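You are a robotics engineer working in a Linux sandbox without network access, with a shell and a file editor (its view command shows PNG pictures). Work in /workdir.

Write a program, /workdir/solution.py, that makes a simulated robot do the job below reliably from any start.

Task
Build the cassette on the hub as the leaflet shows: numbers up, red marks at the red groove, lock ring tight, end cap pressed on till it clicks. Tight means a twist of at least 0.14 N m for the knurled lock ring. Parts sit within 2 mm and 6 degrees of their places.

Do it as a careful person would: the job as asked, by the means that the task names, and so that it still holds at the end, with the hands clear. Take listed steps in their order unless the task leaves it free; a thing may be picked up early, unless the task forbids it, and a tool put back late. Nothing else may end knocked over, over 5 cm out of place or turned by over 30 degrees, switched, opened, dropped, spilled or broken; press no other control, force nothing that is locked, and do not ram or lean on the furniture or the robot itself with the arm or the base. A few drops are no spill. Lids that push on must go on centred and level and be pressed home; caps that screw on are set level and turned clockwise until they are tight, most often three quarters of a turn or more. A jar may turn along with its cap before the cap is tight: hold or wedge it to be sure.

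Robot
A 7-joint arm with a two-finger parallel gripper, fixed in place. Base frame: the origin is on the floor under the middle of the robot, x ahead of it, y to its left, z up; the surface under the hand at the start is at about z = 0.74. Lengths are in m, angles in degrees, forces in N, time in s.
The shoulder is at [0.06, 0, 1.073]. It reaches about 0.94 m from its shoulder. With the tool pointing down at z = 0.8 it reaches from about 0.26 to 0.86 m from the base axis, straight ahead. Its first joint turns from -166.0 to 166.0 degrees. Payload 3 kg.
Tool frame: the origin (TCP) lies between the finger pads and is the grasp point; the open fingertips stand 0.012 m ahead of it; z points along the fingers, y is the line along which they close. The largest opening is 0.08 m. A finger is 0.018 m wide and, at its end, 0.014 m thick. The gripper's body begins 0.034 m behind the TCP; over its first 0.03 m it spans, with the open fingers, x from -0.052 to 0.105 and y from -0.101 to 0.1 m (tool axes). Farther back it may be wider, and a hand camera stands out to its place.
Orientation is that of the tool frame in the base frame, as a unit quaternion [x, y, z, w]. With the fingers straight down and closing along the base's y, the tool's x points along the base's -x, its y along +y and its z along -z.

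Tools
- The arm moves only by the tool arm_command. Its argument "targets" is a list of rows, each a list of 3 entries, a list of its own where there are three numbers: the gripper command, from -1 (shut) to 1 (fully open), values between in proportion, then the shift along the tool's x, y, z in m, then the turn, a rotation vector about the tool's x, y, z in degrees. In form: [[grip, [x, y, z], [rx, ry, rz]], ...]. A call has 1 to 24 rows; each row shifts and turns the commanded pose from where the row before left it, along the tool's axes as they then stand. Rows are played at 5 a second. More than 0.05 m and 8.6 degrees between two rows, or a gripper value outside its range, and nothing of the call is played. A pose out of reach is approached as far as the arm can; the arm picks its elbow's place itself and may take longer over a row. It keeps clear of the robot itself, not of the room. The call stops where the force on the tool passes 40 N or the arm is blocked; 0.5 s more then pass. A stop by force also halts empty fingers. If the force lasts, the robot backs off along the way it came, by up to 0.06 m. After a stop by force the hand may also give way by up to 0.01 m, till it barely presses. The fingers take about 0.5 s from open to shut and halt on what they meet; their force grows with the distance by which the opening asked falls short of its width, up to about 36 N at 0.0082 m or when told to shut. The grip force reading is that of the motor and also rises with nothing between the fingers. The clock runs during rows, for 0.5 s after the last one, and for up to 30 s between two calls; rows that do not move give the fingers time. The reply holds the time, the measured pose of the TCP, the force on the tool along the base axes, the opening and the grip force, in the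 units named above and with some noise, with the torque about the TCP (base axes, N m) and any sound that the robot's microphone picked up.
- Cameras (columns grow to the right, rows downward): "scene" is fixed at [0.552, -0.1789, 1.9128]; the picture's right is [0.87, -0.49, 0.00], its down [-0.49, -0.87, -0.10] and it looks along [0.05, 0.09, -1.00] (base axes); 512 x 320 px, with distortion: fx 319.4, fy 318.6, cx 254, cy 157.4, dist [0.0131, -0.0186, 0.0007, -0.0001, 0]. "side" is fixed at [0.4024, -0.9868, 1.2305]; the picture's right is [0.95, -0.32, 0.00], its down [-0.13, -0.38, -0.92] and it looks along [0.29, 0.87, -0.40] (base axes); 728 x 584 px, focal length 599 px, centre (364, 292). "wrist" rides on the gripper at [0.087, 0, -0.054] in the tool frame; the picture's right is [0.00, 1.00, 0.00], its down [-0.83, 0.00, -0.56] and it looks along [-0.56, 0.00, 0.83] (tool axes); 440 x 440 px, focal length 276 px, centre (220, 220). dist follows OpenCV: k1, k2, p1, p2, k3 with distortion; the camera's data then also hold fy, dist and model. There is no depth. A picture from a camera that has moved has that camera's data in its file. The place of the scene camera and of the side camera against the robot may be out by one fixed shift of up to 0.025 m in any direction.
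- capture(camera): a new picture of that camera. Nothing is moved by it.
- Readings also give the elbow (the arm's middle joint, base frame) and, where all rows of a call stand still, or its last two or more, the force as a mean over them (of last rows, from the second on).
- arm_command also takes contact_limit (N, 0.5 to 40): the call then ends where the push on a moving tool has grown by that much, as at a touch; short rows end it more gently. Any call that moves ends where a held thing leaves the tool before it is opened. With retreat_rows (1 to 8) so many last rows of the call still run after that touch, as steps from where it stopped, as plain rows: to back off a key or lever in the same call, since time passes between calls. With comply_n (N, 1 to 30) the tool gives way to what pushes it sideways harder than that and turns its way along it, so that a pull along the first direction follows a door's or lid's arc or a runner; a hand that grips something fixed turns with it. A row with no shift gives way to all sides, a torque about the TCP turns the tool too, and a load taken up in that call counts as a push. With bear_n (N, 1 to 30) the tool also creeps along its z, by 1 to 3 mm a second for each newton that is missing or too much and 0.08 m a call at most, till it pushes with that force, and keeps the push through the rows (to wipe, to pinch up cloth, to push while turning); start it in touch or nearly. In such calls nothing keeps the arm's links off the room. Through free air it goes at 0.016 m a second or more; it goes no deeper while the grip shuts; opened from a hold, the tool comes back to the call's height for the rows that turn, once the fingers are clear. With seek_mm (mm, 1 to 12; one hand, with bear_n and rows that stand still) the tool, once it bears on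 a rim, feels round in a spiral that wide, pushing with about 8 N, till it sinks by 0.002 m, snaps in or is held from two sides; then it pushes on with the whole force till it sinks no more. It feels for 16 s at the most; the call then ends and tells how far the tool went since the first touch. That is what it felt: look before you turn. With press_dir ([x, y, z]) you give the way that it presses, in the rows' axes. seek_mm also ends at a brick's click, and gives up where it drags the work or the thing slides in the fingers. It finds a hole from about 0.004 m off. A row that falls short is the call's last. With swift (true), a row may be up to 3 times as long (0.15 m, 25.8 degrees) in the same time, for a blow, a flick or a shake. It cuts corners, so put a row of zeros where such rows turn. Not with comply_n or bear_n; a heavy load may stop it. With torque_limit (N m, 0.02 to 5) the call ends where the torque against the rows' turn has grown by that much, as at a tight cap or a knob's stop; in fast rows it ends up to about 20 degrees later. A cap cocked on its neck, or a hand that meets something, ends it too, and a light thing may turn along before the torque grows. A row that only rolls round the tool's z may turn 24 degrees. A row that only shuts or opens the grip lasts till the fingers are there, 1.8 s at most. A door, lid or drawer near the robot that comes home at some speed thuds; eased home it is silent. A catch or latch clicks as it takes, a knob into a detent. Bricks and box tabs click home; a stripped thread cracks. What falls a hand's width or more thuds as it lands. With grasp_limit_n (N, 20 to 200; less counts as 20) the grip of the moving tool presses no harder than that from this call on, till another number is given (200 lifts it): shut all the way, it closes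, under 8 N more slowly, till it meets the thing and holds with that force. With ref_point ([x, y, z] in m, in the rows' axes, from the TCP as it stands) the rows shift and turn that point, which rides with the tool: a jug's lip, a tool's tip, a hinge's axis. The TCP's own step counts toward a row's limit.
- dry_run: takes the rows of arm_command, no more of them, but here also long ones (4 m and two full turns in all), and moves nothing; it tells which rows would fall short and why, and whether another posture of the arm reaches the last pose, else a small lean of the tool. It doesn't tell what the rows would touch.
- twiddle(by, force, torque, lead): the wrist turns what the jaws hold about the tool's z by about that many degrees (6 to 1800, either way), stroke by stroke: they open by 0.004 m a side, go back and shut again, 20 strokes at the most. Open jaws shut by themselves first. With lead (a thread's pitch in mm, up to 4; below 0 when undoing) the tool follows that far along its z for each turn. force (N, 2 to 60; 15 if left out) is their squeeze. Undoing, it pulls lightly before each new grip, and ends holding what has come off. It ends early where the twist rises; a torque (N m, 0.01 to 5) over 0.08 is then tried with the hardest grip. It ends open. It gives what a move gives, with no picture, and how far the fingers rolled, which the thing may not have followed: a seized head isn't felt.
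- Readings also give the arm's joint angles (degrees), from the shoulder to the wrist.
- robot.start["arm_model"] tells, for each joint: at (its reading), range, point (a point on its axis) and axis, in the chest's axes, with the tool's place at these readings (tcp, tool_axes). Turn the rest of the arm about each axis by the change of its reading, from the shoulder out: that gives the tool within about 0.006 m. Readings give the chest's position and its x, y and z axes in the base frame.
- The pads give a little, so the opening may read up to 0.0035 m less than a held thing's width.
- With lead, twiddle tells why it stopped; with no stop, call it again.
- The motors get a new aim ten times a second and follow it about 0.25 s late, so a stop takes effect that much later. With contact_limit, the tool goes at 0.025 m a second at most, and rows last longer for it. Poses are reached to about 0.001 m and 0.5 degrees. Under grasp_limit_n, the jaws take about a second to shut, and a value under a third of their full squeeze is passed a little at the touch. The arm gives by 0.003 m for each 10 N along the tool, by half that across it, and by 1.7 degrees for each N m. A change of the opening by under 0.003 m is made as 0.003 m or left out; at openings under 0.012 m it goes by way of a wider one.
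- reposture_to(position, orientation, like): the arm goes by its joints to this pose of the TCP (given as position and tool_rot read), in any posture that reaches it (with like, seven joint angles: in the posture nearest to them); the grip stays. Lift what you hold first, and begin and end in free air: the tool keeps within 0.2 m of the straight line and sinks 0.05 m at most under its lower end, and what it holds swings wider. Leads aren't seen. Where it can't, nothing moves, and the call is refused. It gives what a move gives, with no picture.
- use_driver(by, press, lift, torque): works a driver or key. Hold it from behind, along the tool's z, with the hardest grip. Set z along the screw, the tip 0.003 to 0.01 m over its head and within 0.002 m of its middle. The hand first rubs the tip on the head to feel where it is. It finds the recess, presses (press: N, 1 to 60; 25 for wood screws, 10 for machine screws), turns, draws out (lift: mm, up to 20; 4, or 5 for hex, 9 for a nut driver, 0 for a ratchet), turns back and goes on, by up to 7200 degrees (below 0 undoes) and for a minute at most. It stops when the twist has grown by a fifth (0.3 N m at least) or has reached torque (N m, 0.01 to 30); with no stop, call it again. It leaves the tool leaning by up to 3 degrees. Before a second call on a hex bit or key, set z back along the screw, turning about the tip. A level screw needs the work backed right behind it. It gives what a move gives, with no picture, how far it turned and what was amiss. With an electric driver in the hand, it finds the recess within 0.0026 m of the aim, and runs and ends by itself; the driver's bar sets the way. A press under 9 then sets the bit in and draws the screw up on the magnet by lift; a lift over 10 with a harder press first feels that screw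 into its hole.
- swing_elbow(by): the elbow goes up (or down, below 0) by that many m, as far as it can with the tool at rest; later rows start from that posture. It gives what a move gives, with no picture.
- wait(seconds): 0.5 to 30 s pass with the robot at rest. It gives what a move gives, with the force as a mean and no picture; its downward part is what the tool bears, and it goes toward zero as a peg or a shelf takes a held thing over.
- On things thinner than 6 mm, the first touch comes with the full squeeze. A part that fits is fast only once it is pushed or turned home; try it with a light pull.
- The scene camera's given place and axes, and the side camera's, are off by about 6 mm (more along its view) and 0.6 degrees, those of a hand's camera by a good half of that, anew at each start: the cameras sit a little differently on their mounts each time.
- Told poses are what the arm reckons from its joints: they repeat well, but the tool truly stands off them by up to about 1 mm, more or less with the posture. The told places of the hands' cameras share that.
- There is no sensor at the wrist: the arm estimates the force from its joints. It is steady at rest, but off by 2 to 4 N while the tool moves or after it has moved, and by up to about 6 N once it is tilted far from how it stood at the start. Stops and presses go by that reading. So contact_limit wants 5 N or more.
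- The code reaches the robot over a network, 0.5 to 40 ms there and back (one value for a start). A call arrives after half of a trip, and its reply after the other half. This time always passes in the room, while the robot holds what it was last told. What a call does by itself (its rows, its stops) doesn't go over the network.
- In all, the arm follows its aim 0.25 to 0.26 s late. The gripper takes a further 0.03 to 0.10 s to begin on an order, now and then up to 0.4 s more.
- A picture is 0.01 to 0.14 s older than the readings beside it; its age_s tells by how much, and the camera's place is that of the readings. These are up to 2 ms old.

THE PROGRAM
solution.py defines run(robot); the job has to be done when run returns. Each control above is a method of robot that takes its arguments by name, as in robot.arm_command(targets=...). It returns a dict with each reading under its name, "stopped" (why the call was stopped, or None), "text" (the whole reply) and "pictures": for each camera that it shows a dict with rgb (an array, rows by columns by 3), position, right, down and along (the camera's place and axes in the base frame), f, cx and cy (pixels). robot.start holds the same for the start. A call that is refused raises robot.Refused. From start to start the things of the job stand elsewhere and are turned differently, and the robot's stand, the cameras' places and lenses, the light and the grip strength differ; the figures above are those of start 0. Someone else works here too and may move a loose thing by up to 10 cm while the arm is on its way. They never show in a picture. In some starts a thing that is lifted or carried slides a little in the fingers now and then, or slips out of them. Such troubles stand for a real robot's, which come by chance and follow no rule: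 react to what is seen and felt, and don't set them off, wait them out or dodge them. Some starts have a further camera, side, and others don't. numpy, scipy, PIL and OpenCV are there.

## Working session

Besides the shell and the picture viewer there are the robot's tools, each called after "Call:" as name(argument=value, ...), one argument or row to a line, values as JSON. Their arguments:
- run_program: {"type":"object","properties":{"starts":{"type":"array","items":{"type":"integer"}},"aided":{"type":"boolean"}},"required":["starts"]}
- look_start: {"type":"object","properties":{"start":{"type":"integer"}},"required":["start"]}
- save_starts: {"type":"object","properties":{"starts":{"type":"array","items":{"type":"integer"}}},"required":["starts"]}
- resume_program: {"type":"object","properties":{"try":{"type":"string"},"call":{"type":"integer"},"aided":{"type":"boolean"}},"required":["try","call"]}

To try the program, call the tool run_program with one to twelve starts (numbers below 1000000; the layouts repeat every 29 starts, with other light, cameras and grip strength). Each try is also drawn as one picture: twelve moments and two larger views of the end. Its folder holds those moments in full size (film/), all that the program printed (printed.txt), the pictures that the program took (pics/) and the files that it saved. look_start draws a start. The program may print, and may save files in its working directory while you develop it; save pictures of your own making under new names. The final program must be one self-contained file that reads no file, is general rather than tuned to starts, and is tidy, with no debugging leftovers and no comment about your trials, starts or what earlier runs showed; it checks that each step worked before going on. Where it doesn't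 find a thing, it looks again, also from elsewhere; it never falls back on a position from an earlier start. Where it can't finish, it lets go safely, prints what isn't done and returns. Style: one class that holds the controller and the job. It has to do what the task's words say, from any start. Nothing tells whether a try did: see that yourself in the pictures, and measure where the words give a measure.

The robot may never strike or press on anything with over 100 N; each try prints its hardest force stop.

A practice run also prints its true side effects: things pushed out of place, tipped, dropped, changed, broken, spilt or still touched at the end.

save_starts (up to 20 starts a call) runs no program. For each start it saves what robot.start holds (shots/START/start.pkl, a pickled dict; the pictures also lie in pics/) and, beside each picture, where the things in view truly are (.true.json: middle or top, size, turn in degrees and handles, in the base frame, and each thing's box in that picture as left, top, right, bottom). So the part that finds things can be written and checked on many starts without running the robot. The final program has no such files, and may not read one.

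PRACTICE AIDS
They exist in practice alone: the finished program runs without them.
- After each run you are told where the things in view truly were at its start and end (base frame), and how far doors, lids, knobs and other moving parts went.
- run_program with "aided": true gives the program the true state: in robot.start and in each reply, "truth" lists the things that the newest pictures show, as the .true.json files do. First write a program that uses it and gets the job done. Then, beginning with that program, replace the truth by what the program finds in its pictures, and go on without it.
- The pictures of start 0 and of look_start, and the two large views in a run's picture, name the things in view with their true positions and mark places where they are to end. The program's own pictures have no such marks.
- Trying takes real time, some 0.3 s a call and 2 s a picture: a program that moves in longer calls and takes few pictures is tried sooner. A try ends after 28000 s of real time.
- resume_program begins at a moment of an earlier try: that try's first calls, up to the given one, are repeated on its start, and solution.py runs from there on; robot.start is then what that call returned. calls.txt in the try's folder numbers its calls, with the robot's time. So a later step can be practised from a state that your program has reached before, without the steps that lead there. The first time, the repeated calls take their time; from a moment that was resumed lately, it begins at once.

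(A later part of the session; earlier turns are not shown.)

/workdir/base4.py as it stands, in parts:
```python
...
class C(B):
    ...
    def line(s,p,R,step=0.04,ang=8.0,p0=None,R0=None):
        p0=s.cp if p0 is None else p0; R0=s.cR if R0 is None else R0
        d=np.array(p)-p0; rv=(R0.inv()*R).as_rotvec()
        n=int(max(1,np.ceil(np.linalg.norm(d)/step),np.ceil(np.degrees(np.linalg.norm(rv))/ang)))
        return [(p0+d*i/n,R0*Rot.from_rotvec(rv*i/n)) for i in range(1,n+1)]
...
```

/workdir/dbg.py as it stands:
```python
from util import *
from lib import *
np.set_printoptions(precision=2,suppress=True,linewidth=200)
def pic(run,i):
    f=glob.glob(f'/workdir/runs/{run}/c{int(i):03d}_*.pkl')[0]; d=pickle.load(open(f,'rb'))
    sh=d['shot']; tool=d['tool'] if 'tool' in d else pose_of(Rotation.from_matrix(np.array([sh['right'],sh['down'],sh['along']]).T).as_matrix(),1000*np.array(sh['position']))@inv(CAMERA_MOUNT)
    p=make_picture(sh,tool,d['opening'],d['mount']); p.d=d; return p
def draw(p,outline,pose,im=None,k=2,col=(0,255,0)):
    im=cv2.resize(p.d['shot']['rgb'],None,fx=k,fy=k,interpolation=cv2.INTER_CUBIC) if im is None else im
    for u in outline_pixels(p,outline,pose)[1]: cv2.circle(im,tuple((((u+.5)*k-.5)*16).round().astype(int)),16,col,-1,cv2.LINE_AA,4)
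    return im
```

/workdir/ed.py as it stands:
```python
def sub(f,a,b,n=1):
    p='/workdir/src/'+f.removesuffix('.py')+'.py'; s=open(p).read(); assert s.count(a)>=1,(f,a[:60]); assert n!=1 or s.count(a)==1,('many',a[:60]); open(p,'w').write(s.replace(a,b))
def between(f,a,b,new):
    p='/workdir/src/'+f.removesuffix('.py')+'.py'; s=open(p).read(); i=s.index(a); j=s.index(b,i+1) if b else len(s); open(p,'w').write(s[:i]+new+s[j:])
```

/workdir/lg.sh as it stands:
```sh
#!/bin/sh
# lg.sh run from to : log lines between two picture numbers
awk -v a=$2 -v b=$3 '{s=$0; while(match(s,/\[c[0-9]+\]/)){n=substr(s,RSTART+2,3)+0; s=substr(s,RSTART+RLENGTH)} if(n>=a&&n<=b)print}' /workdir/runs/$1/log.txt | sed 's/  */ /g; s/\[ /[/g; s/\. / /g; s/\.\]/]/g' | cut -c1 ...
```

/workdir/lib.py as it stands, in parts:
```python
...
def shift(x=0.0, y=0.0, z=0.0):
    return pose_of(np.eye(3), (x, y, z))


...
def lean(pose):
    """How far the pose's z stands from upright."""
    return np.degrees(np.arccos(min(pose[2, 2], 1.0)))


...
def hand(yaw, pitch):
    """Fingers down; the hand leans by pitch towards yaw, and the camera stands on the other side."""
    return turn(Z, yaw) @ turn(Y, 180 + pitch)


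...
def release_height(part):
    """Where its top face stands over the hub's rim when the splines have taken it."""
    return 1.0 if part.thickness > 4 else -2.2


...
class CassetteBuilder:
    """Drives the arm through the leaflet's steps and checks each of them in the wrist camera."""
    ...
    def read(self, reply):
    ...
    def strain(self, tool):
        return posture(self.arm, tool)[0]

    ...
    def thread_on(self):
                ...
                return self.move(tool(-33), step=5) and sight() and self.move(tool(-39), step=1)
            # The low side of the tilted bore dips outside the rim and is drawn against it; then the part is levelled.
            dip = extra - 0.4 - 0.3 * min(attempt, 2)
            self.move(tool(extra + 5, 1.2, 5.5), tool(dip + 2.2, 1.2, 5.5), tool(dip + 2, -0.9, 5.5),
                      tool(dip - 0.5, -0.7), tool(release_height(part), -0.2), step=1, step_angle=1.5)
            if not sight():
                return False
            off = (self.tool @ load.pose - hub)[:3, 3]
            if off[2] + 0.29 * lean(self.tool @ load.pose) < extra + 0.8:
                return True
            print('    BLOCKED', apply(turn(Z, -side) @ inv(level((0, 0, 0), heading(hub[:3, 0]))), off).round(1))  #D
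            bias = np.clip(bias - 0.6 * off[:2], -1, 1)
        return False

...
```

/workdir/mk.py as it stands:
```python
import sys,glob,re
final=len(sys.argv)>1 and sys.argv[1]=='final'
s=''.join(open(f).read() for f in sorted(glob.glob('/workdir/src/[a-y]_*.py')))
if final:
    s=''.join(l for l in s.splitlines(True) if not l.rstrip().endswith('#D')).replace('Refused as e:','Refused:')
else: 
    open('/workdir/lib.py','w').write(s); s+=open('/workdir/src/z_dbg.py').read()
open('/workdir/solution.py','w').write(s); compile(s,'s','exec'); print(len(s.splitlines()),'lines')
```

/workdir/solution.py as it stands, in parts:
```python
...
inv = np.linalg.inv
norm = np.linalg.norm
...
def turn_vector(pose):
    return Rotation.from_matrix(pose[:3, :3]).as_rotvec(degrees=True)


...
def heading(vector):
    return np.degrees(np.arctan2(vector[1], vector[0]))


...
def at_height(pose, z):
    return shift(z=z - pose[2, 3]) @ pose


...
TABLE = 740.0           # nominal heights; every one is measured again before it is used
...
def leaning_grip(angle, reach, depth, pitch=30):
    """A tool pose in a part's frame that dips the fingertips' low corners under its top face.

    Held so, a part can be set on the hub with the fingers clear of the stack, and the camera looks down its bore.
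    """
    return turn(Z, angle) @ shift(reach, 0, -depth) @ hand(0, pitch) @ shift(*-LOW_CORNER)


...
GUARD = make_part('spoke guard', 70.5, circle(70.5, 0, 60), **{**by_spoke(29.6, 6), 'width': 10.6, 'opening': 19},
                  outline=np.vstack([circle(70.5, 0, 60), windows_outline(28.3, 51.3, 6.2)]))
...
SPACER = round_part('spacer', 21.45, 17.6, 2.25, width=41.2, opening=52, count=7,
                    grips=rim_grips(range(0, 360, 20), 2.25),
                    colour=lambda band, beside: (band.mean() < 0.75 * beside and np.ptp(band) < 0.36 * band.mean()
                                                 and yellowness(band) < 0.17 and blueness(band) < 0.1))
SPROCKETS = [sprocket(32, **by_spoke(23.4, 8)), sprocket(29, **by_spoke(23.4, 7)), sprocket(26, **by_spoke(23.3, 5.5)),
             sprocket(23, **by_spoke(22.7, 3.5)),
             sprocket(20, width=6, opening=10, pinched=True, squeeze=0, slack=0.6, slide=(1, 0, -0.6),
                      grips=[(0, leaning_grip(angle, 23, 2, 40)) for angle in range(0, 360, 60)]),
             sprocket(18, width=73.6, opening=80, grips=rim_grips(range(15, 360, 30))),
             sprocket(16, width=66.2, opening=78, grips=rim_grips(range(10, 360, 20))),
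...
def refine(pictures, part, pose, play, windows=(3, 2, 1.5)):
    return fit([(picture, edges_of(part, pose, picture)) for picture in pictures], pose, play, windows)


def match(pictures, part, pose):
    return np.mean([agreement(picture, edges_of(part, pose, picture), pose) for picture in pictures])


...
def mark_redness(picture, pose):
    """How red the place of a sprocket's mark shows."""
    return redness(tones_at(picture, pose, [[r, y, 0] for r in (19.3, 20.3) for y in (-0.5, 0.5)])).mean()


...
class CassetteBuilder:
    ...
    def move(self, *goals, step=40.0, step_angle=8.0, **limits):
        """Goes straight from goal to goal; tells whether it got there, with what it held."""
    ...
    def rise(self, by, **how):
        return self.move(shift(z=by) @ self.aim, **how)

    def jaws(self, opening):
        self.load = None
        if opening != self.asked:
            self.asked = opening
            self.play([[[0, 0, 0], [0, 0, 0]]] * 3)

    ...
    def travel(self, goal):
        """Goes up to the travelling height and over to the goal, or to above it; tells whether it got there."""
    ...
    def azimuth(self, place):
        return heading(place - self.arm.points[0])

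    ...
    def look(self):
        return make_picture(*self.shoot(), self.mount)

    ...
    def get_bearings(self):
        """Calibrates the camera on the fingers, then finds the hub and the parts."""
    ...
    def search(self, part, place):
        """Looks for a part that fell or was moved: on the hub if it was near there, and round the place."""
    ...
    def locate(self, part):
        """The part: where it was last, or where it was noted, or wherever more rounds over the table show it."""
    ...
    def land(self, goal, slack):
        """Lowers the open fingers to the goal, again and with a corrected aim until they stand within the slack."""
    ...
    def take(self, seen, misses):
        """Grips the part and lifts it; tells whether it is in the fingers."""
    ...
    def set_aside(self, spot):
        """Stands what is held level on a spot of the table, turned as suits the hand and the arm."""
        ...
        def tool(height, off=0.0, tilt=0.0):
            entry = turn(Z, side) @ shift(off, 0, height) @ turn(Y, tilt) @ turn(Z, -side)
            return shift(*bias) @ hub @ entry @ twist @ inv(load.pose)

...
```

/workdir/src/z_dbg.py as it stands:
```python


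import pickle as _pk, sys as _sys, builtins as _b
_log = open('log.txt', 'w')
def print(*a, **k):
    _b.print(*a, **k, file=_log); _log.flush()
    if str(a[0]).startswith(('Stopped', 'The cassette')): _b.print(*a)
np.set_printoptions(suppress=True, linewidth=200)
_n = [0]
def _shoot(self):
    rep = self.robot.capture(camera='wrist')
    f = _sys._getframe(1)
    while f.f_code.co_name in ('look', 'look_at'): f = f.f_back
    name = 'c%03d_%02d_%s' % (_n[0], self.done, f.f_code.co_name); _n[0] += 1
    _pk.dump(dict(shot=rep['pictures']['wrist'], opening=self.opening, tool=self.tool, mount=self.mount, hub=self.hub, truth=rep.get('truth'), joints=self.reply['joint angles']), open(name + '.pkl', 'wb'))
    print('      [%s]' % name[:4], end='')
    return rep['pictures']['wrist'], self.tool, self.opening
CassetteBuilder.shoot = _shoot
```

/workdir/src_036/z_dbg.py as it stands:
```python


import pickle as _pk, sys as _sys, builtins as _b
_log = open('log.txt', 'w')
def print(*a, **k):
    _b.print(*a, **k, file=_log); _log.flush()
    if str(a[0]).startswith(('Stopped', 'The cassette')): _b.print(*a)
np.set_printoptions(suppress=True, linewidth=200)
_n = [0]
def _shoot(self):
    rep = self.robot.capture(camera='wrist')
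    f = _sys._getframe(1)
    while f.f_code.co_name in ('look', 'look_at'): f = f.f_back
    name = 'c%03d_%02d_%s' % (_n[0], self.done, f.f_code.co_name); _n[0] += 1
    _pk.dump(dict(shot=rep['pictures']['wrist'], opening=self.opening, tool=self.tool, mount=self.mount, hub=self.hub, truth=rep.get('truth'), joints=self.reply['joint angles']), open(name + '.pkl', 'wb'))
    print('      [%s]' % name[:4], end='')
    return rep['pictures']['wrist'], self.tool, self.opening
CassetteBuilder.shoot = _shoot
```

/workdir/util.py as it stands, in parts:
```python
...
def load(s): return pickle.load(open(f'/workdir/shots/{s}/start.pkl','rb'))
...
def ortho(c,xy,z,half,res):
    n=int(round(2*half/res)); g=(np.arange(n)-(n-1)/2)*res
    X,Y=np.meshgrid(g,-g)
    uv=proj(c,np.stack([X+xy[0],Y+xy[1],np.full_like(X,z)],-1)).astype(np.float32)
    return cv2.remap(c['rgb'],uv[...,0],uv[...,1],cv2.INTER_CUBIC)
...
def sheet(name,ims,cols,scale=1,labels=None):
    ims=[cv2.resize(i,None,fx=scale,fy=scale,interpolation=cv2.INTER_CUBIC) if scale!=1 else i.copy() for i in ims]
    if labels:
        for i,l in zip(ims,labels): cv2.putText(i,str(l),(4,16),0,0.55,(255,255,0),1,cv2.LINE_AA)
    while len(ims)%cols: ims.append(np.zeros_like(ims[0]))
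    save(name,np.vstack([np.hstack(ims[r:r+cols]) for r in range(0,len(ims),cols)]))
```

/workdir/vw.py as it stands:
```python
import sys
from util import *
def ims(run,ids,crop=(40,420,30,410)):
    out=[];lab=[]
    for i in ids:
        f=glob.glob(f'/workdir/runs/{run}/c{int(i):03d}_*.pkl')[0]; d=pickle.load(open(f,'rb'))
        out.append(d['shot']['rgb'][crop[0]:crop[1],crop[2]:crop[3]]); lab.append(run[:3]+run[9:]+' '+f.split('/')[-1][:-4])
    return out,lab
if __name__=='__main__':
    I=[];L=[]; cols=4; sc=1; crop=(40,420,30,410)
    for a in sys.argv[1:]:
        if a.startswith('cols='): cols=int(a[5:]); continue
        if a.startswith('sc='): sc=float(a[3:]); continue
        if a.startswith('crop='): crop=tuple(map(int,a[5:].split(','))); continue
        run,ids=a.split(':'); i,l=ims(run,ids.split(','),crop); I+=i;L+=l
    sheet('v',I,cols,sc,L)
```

```bash
cd /workdir && ./lg.sh 038_start102 124 159 150; echo; ./lg.sh 038_start104 152 173 150
```

```text
 [c124] seat [-0.8 0.8 -2.1] [-0 0.1 -0.9] sc -0.04 True
 [c125] [c126] [c127] seat [-0.3 -1.2 8.5] [0.2 -0.1 0.4] sc 0.50 True
 seat [-1.7 -1.4 2.7] [-0.1 -0.1 -0.3] sc 0.23 True
 seat [-2.1 -2.6 0.8] [-0 -0.1 0.3] sc 0.18 True
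 [c128] [c129] INSPECT [701 -150 885] -> [700.4 -149 892.4] lean 7 sc 0.54 True
 grip 16T sprocket cost 2.80 depth 7.2 room 22 11.2 yaw -89 pitch 30
 [c130] [c131] hover [700.4 -149 890 ] d [0 0 -2.4] [0.2 -0.1 -0 ] lean 6.3 sc 0.77 0.80
 down [0.1 0.4 0.4] F [3.4, -0.5, 1.2]
 op 66.0 31.8
 STOP stopped in row 2: the held thing left the tool; the commanded pose is now t [700.3 -152.7 931 ] [1.9, -0.6, -0.6]
 LOST 16T sprocket [700 -149 922]
 take failed op 59.5
 [c132] [c133] INSPECT [701 -150 885] -> [699.5 -156.8 889.6] lean 17 sc 0.45 True
 grip 16T sprocket cost 2.41 depth 11.0 room 17 5.4 yaw 84 pitch 30
 [c134] [c135] hover [699.9 -156.5 889.2] d [0.4 0.3 -0.3] [-0.2 0.3 -0.4] lean 19.4 sc 0.75 0.82
 down [-0 0 0.2] F [0.4, 2.4, 0.4]
 op 66.0 32.8
 [c136] held [1 -0.2 -0.2] [-0.1 -1.6 -1.1] sc [0.79 0.79] op 66.0
 [c137] held [0.1 -0 -0 ] [0.1 0.2 -0.1] sc [0.66 0.66] op 66.0
 sight [-0.7 0.5 26.2] [0.3 0.2 -0.3] hub [-0.4 0.6] q 0.60 e [0.4 0.1 0.4] F [2.4, 1.8, 0.3]
 [c138] held [-0.1 0.1 0.2] [0.2 0 0 ] sc [0.87 0.87] op 66.0
 sight [-0.1 -0.1 6.9] [0.3 0.2 -0.2] hub [-0.2 0.5] q 0.69 e [0.2 0.2 0.7] F [3.2, 2.0, 0.0]
 [c139] held [0 -0 -0] [-0 0.2 -0.1] sc [0.89 0.89] op 66.0
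 sight [-0.7 -1.1 0.6] [0 -0 0.3] hub [-0.5 0.4] q 0.75 e [0.3 0.9 2.8] F [1.9, 2.0, 4.5]
 [c140] seat [-1.2 1.5 0.7] [-0 -0 0.2] sc -0.00 True
 [c141] [c142] [c143] seat [-1.2 -0.7 6.2] [-0 0.2 0.9] sc 0.37 True
 seat [-1 0.2 -0.8] [-0.1 -0 -0.3] sc 0.02 True
 seat [-1.4 -0.8 -0.6] [0 -0 0.4] sc -0.02 True
 [c144] [c145] INSPECT [701 -150 885] -> [701.2 -149.2 891.3] lean 5 sc 0.56 True
 grip 16T sprocket cost 4.36 depth 2.5 room 24 11.8 yaw -127 pitch 30
 [c146] [c147] hover [701 -149.2 890.1] d [-0.3 0 -1.2] [0.3 -0.2 0.4] lean 6.3 sc 0.71 0.65
 down [-0.2 -0 -0.1] F [2.1, -0.1, 0.8]
 op 65.7 32.6
 [c148] held [-0.6 0.6 -0.2] [0.8 1 -0.3] sc [0.71 0.71] op 65.7
 [c149] held [0 0 -0.2] [0.3 -0.1 -0 ] sc [0.54 0.54] op 65.7
 sight [-0.8 -0.5 26.1] [0.4 -0.2 -0.1] hub [-0.9 -0.4] q 0.82 e [-0.1 0.2 0.4] F [1.9, 1.2, 0.2]
 [c150] held [-0.1 0 0.1] [-0.6 -0.1 0.1] sc [0.64 0.64] op 65.7
 sight [-0.5 0.9 6.3] [-0.5 0.2 -0.2] hub [-0.8 0.4] q 0.70 e [0.5 0 0.2] F [1.7, 0.7, -0.4]
 [c151] held [-0 -0 0] [-0 0.2 0 ] sc [0.67 0.67] op 65.7
 sight [0.2 0.1 -1.2] [0.1 0.2 -0.2] hub [-0.6 0.1] q 0.77 e [0.2 -0.6 0.9] F [3.0, 1.6, 1.1]
 [c152] seat [0.4 0.4 -1.1] [0.1 -0 -0.6] sc 0.43 True
* spacer 711.5
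 grip spacer cost 3.72 depth 7.2 room 8 8.1 yaw 60 pitch 30
 [c153] [c154] hover [672.5 -47.7 767 ] d [1.3 -4.2 0.5] [-0.5 -0 -1 ] lean 0.0 sc 0.71 0.73
 down [-0.2 0.2 -0.1] F [1.6, 2.0, -0.3]
 op 41.2 32.5
 [c155] held [-2.9 0.7 2.2] [0.4 2.3 -0.1] sc [0.92 0.92] op 41.2
 STOP stopped in row 5: the held thing left the tool; the commanded pose is now t [674.6 -44.1 919 ] [1.4, 1.1, -3.2]
 HEARD thud
 LOST spacer [671 -50 914]
 NOTON op 34.4
 [c156] hunches [(678, -56, 753, 0.88), (853, 217, 767, 0.83)]
 [c157] [c158] INSPECT [678 -56 753] -> [676.8 -55.8 766.5] lean 31 sc 0.89 True
 NOGRIP spacer 0
 [c159] hunches [(677, -56, 759, 0.88)]

 [c152] held [0 0 0] [-0.2 0.2 0 ] sc [0.65 0.65] op 58.5
 sight [-0.4 -0.1 -0.9] [0.2 0.2 0.2] hub [-0.1 0.5] q 0.79 e [0.2 0.4 1.3] F [-0.1, -0.3, 1.6]
 [c153] seat [-0.3 -0.3 -0.4] [0.1 -0 -0.1] sc 0.56 True
* 12T sprocket 697.3
 grip 12T sprocket cost 3.01 depth 6.2 room 29 36.3 yaw -34 pitch 30
 [c154] [c155] hover [608.5 -325.5 766.9] d [1.8 0.2 -1.2] [0.1 0.1 0.5] lean 0.0 sc 0.74 0.76
 down [0.1 0.3 0.3] F [1.4, 0.2, 1.0]
 op 50.5 24.2
 [c156] held [-0.1 -1.1 0.1] [0.2 1.1 -0.1] sc [0.65 0.65] op 50.5
 STOP the held thing left the tool; the commanded pose is now the measured one [632.8 -171.5 983.7] [4.6, 7.0, 0.9]
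 HEARD thud
 LOST 12T sprocket [630 -170 975]
 NOTON op 41.8
 [c157] hunches [(615, -162, 752, 0.71), (603, -54, 888, 0.28)]
 [c158] [c159] INSPECT [615 -162 752] -> [615.6 -161.7 754 ] lean 1 sc 0.87 True
 grip 12T sprocket cost 5.54 depth 3.7 room 5 8.4 yaw -67 pitch 43
 [c160] mark differs
 [c161] hunches [(616, -162, 749, 0.72), (602, -54, 887, 0.32)]
 [c162] [c163] INSPECT [616 -162 749] -> [615.9 -161.5 753.2] lean 1 sc 0.87 True
 grip 12T sprocket cost 5.56 depth 3.7 room 5 8.5 yaw -67 pitch 43
 [c164] mark differs
 [c165] hunches [(615, -163, 752, 0.72), (602, -55, 887, 0.35)]
 [c166] [c167] INSPECT [615 -163 752] -> [615.9 -161.6 753 ] lean 1 sc 0.87 True
 grip 12T sprocket cost 5.54 depth 3.7 room 5 8.4 yaw -67 pitch 43
 [c168] [c169] hover [616 -161.6 752.7] d [0.1 0.1 -0.2] [0.4 -0.2 0.2] lean 0.0 sc 0.84 0.88
 down [-0 0.2 2.9] F [0.9, 0.1, 7.0]
 down [0 0.3 3 ] F [2.7, -0.4, 5.2]
 op 43.7 2.5
 take failed op 43.7
 [c170] hunches [(615, -156, 754, 0.72), (603, -54, 886, 0.31)]
 [c171] [c172] INSPECT [615 -156 754] -> [616 -156 751.7] lean 23 sc 0.84 True
 NOGRIP 12T sprocket 0
 [c173] hunches [(615, -157, 755, 0.73), (601, -55, 887, 0.34)]
```

```bash
cd /workdir && python3 vw.py 038_start102:157,158 038_start104:158,159,160,168,171,172 crop=70,370,70,370 sc=1.3
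```

```text
(no output)
```

View /workdir/tmp/v.png

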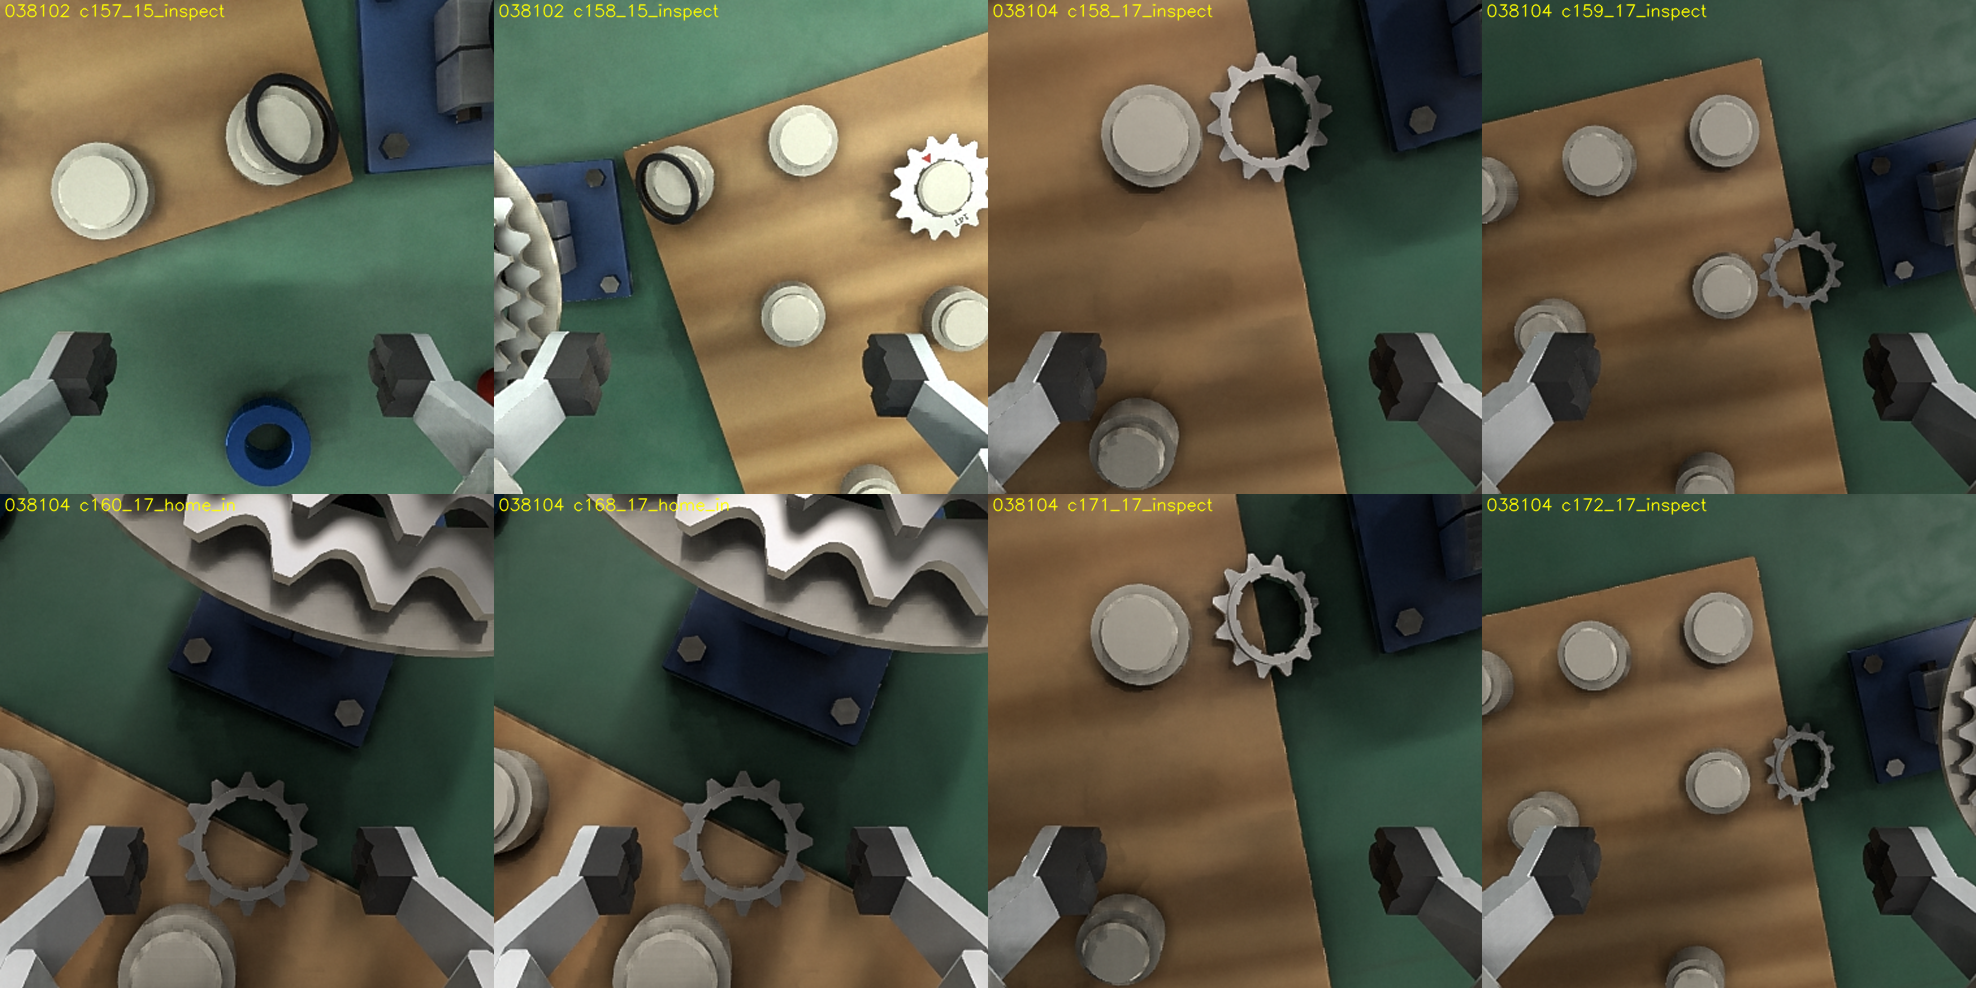

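```bash
cd /workdir && cat > t2.py <<'EOF'
import glob,re,numpy as np,collections
# outcome of threading against arm error
rows=[];sl=collections.Counter();n=0
for f in sorted(glob.glob('runs/03[3568]*/log.txt')):
    T=open(f).read()
    for b in re.split(r'^\* ',T,flags=re.M)[1:]:
        name=b.split('\n')[0].rsplit(' ',1)[0]
        if 'guard' in name or 'ring' in name or 'cap' in name: continue
        L=[re.sub(r'\s*\[c\d+\]','',l).strip() for l in b.split('\n')]
        for i,l in enumerate(L[:-1]):
            if l.startswith('sight') and (L[i+1].startswith('seat') or L[i+1].startswith('BLOCKED')):
                v=[list(map(float,x.split())) for x in re.findall(r'\[([^\],]*?)\]',l)]
                if L[i+1].startswith('BLOCKED'): res='B'
                else:
                    j=i+1
                    while L[j].startswith('seat'): j+=1
                    res='ok' if L[j]=='' else 'BAD'
                rows.append((name,res,v[0][2],v[3][2],f[5:-8]))
for res in('ok','BAD','B'):
    r=[x for x in rows if x[1]==res and '12T' not in x[0]]
    print(res,len(r),'z',np.percentile([x[2] for x in r],[0,10,50,90,97,100]).round(1),'e',np.percentile([x[3] for x in r],[0,10,50,90,97,100]).round(1))
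print([x for x in rows if x[1]=='BAD']); print([x for x in rows if x[1]=='ok' and x[3]>1.8]); print([x[:4] for x in rows if '12T' in x[0]])
EOF
python3 t2.py; grep -h "LOST" runs/03[68]*/log.txt | sed 's/.*LOST//' | tr '\n' ';'; grep -h "^ *hub \[\|\]hub \[" runs/03[68]*/log.txt | sed 's/.*hub \[//; s/\].*//' | awk '{printf "%s ", $3}'
```

```text
ok 320 z [-11.2  -2.5  -1.9  -1.2  -0.9   0.5] e [-0.8 -0.2  0.2  0.8  1.   2.5]
BAD 9 z [0.  0.1 0.2 0.5 0.6 0.6] e [1.4 1.8 2.2 2.7 2.8 2.8]
B 41 z [-1.6  0.6  2.   3.3  3.5  3.6] e [0.4 0.9 4.  5.7 5.8 5.9]
[('29T sprocket', 'BAD', 0.3, 2.5, '035_start25'), ('26T sprocket', 'BAD', 0.2, 2.2, '035_start25'), ('23T sprocket', 'BAD', 0.1, 1.9, '036_start100'), ('23T sprocket', 'BAD', 0.1, 1.4, '036_start100'), ('23T sprocket', 'BAD', -0.0, 2.0, '036_start100'), ('23T sprocket', 'BAD', 0.1, 2.0, '036_start100'), ('23T sprocket', 'BAD', 0.4, 2.7, '036_start100'), ('12T sprocket', 'BAD', 3.0, 2.1, '036_start101'), ('16T sprocket', 'BAD', 0.5, 2.7, '038_start102'), ('16T sprocket', 'BAD', 0.6, 2.8, '038_start102')]
[('14T sprocket', 'ok', 0.5, 2.5, '036_start101')]
[('12T sprocket', 'ok', 1.0, 0.2), ('12T sprocket', 'ok', 0.6, -0.0), ('12T sprocket', 'ok', 1.6, 0.7), ('12T sprocket', 'ok', 1.2, 0.3), ('12T sprocket', 'ok', 1.7, 0.8), ('12T sprocket', 'ok', 0.9, 0.2), ('12T sprocket', 'B', 2.9, 2.1), ('12T sprocket', 'BAD', 3.0, 2.1), ('12T sprocket', 'ok', 1.7, 0.4), ('12T sprocket', 'ok', 1.3, 0.5), ('12T sprocket', 'ok', 1.4, 0.4), ('12T sprocket', 'ok', 1.3, 0.3), ('12T sprocket', 'ok', 1.6, 0.4), ('12T sprocket', 'ok', 1.6, 0.7)]
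 23T sprocket [558. -12. 968.]; spacer [600. -50. 915.]; 20T sprocket [602. -50. 901.]; 18T sprocket [608. -27. 967.]; lock ring [534. -37. 765.]; spacer [650. -50. 938.]; spacer [843.  32. 991.]; spacer [599. -50. 970.]; 16T sprocket [ 700. -149.  922.]; spacer [671. -50. 914.]; 18T sprocket [643. 356. 911.]; 12T sprocket [ 630. -170.  975.];890.4 890.1 889.73 890.06 889.83 890.76 888.89 889.69 890.32 889.29 889.91 889.67 889.98 889.51 
```

```bash
cd /workdir && python3 - <<'EOF'
from util import *
ims=[]
for s in (0,15,17,20,24,8):
    d=load(s); c={k:np.array(v) if not np.isscalar(v) and k!='model' else v for k,v in d['pictures']['scene'].items()}
    im=ortho(c,(0.62,-0.1),0.74,0.75,0.003).copy()
    for x in (0.3,0.4,0.9,1.0): u=int((x-0.62)/0.003+250); cv2.line(im,(u,0),(u,12),(255,255,0),1)
    ims.append(im)
sheet('v',ims,3)
EOF
```

```text
(no output)
```

View /workdir/tmp/v.png

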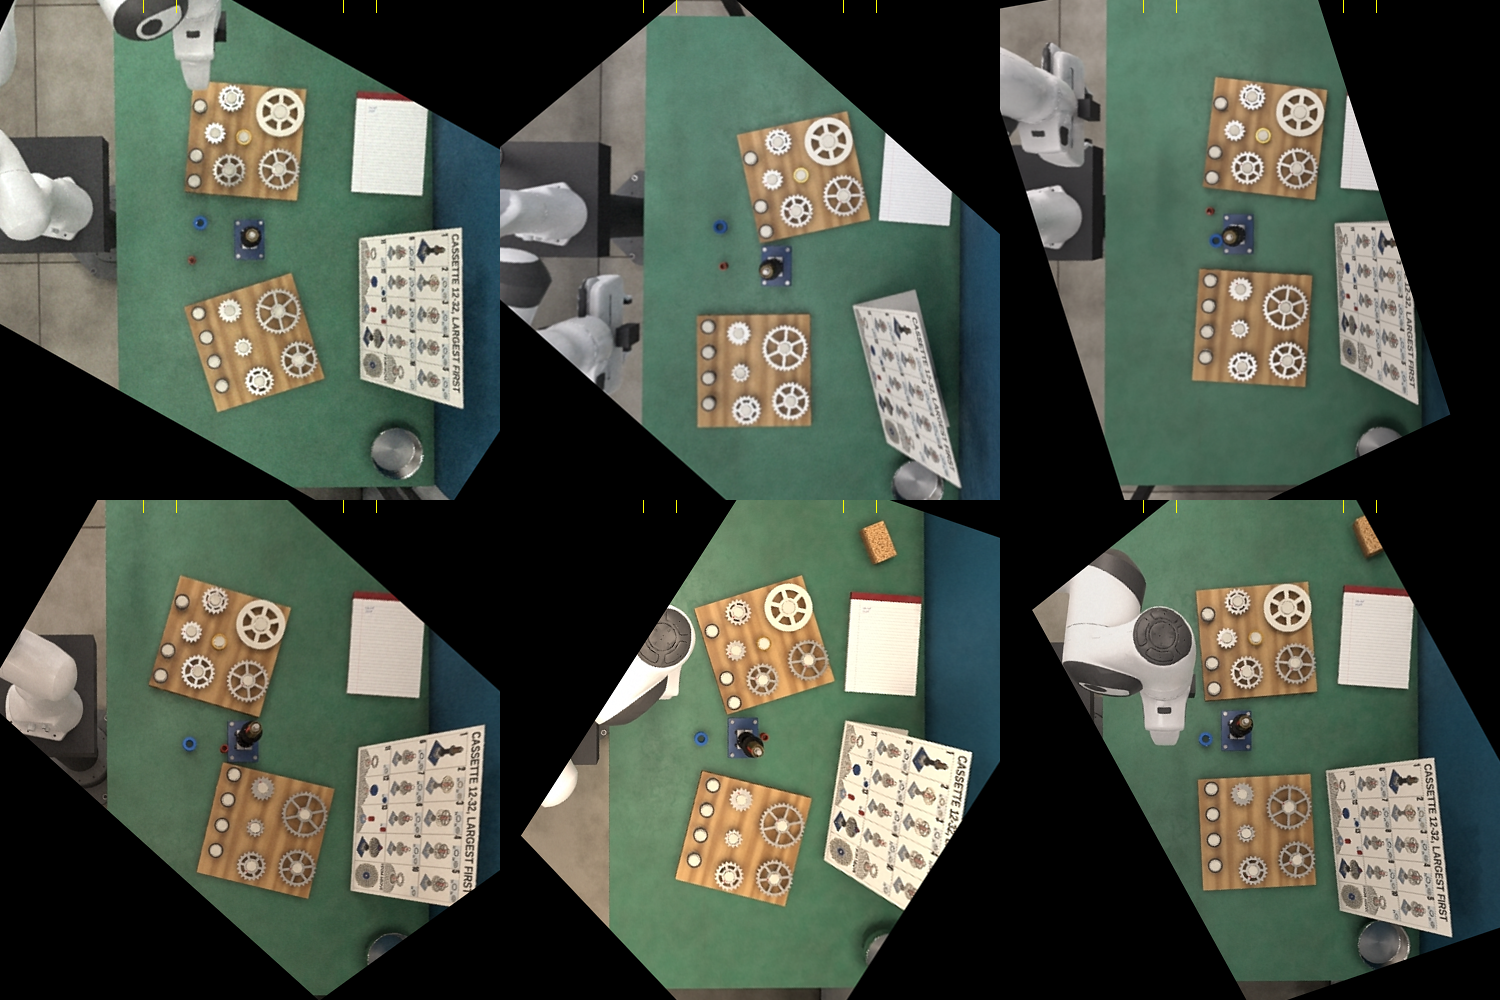

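```bash
cd /workdir && python3 - <<'EOF'
from ed import *
sub('g_job',"if off[2] + 0.29 * lean(self.tool @ load.pose) < extra + 0.8:","if off[2] + 0.29 * lean(self.tool @ load.pose) < release_height(part) + 1.7:")
EOF
python3 mk.py; cat > t2.py <<'EOF'
from dbg import *
class R: start=load(0)
b=CassetteBuilder(R)
for spot in ((400,-100),(400,200),(350,0),(450,-100)):
  for pitch in (-72,-85):
    print(spot,pitch,' '.join('%d:%.1f'%(yaw,b.strain(shift(*spot,835)@hand(yaw,pitch))+b.strain(shift(*spot,980)@hand(yaw,pitch))) for yaw in range(0,360,20)))
EOF
python3 t2.py
```

```text
1341 lines
(400, -100) -72 0:inf 20:inf 40:1.2 60:0.4 80:0.1 100:0.1 120:0.0 140:0.0 160:0.0 180:0.1 200:0.5 220:0.9 240:inf 260:inf 280:inf 300:inf 320:inf 340:inf
(400, -100) -85 0:inf 20:inf 40:1.0 60:0.3 80:0.1 100:0.1 120:0.0 140:0.0 160:0.0 180:0.1 200:0.5 220:0.8 240:1.0 260:1.0 280:1.4 300:inf 320:inf 340:inf
(400, 200) -72 0:inf 20:inf 40:inf 60:2.0 80:1.1 100:0.4 120:0.2 140:0.1 160:0.1 180:0.0 200:0.0 220:0.1 240:0.4 260:1.0 280:inf 300:inf 320:inf 340:inf
(400, 200) -85 0:inf 20:inf 40:inf 60:inf 80:1.0 100:0.4 120:0.2 140:0.1 160:0.1 180:0.0 200:0.0 220:0.1 240:0.5 260:0.9 280:1.2 300:inf 320:1.2 340:1.7
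(350, 0) -72 0:inf 20:inf 40:inf 60:inf 80:0.7 100:0.2 120:0.1 140:0.0 160:0.0 180:0.0 200:0.1 220:0.4 240:0.7 260:1.0 280:inf 300:inf 320:inf 340:inf
(350, 0) -85 0:inf 20:inf 40:inf 60:inf 80:0.5 100:0.1 120:0.1 140:0.0 160:0.0 180:0.0 200:0.1 220:0.3 240:0.5 260:0.7 280:1.1 300:inf 320:inf 340:inf
(450, -100) -72 0:3.3 20:1.7 40:0.8 60:0.3 80:0.2 100:0.1 120:0.0 140:0.0 160:0.0 180:0.1 200:0.6 220:1.1 240:inf 260:inf 280:inf 300:inf 320:2.8 340:inf
(450, -100) -85 0:inf 20:1.7 40:0.8 60:0.3 80:0.2 100:0.1 120:0.1 140:0.0 160:0.0 180:0.2 200:0.6 220:1.1 240:inf 260:inf 280:1.3 300:1.8 320:inf 340:inf
```

```bash
cd /workdir && cat > exp1.txt <<'EOF'

def run(robot):
    b = CassetteBuilder(robot)
    b.get_bearings()
    spots = [(390, y) for y in (-330, -180, 130, 280, -480, 0)]
    for part, spot in zip([SPACER, SPROCKETS[-1], SPROCKETS[4], SPROCKETS[0], SPROCKETS[5], GUARD], spots):
        print('*', part.name, b.reply['clock'])
        spot = np.r_[spot, TABLE]
        b.last_at = None
        if not b.take(b.locate(part), []): continue
        b.set_aside(spot)
        for flip in (72, 72, 85, 0):
            seen = b.search(part, b.last_at)
            if not seen: print('   not found'); break
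            print('   mark %.2f' % mark_redness(seen.picture, seen.pose), [ (t['name'], t['centre'], t.get('tilt')) for t in b.reply.get('truth', []) if norm(1000 * np.array(t['centre'][:2]) - seen.pose[:2, 3]) < 20])
            pose = seen.pose
            yaw = b.azimuth(pose[:3, 3]) + 100
            grip = leaning_grip(yaw - heading(pose[:3, 0]), 0, 2.5, 43)
            b.jaws(0)
            if not (b.travel(pose @ grip) and b.move(shift(z=8) @ pose @ grip, step=20)): print('  no way'); break
            pic = b.look()
            pose = refine([pic], part, pose, (2, 2, 1, 0.01, 0.01, 2))
            b.land(pose @ grip, 1.0)
            b.jaws(15)
            print('   op %.1f' % b.opening, b.reply['finger_force'], b.reply['ft_force'])
            held = inv(b.tool) @ pose
            b.rise(8, step=2); b.rise(25, step=15)
            pic = b.look()
            p = refine([pic], part, pic.tool @ held, (3, 3, 3, 4, 4, 3), (5, 4, 3, 2, 1.5))
            print('   lifted op %.1f' % b.opening, (inv(pic.tool @ held) @ p)[:3, 3].round(1), turn_vector(inv(pic.tool @ held) @ p).round(1), 'sc %.2f' % match([pic], part, p))
            if flip:
                goal = shift(*spot + Z * 100) @ hand(yaw, -flip)
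                ok = b.travel(shift(*spot + Z * 260) @ hand(yaw, 43)) and b.travel(goal)
                print('   turned', ok, 'op %.1f' % b.opening)
                b.look()
                b.move(shift(z=25) @ goal, step=25); b.move(goal, step=4, contact_limit=8)
                print('   at', b.tool[:3, 3].round(), 'op %.1f' % b.opening, np.round(b.reply['joint angles']))
            else:
                b.move(shift(z=12) @ pose @ grip, step=20); b.move(shift(z=1) @ pose @ grip, step=2, contact_limit=6)
            b.jaws(0)
            b.look()
            b.move(shift(z=60) @ b.aim @ shift(z=-50), step=15)
            b.last_at = spot
        b.jaws(80)
    b.move(at_height(b.aim, 1050))
EOF
python3 mk.py && cat exp1.txt >> solution.py
```

```text
1341 lines
```

Call:
run_program(
  starts=[0],
  aided=true,
)

```text
start 0: the program ran to its end; ended at 1392 s after 797 calls; force stops 4, the hardest at 46 N; side effects: gear on the floor; picture: runs/039_start0/film.png
truly, at the start (base frame, m): spoke guard middle [0.693, 0.269, 0.765], turned -95.0 degrees; gold shim middle [0.586, 0.198, 0.765], turned -95.0 degrees; thirty-two tooth sprocket middle [0.681, -0.313, 0.765], turned -108.0 degrees; black spacer middle [0.439, 0.071, 0.765], turned -95.0 degrees; twenty-nine tooth sprocket middle [0.688, 0.104, 0.765], turned -45.0 degrees; black spacer middle [0.446, 0.146, 0.765], turned -95.0 degrees; twenty-six tooth sprocket middle [0.741, -0.457, 0.765], turned -53.0 degrees; black spacer middle [0.447, -0.317, 0.765], turned -73.0 degrees; twenty-three tooth sprocket middle [0.542, 0.102, 0.765], turned -120.0 degrees; black spacer middle [0.469, -0.389, 0.765], turned -73.0 degrees; twenty tooth sprocket middle [0.624, -0.519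, 0.765], turned -13.0 degrees; black spacer middle [0.491, -0.461, 0.765], turned -73.0 degrees; eighteen tooth sprocket middle [0.552, 0.312, 0.765], turned -65.0 degrees; black spacer middle [0.513, -0.532, 0.765], turned -73.0 degrees; sixteen tooth sprocket middle [0.538, -0.309, 0.765], turned -128.0 degrees; black spacer middle [0.459, 0.29, 0.765], turned -95.0 degrees
truly, at the end (base frame, m): spoke guard middle [0.416, 0.03, 0.758], turned -86.0 degrees; gold shim middle [0.588, 0.198, 0.765], turned -96.0 degrees; thirty-two tooth sprocket middle [0.418, 0.305, 0.757], turned -78.0 degrees; black spacer middle [0.436, 0.068, 0.766], turned -107.0 degrees; twenty-nine tooth sprocket middle [0.689, 0.104, 0.765], turned -46.0 degrees; black spacer middle [0.449, 0.146, 0.765], turned -103.0 degrees; twenty-six tooth sprocket middle [0.741, -0.457, 0.765], turned -53.0 degrees; black spacer middle [0.39, -0.339, 0.741], turned -76.0 degrees; twenty-three tooth sprocket middle [0.544, 0.103, 0.765], turned -121.0 degrees; black spacer middle [0.469, -0.389, 0.765], turned -73.0 degrees; twenty tooth sprocket middle [-1.463, -2.554, 0.001], turned -165.0 degrees; black spacer middle [0.492, -0.461, 0.765], turned -73.0 degrees; eighteen tooth sprocket middle [0.411, -0.497, 0.741], turned 129.0 degrees; black spacer middle [0.513, -0.532, 0.765], turned -73.0 degrees; sixteen tooth sprocket middle [0.538, -0.309, 0.765], turned -128.0 degrees; black spacer middle [0.463, 0.29, 0.765], turned -117.0 degrees
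```

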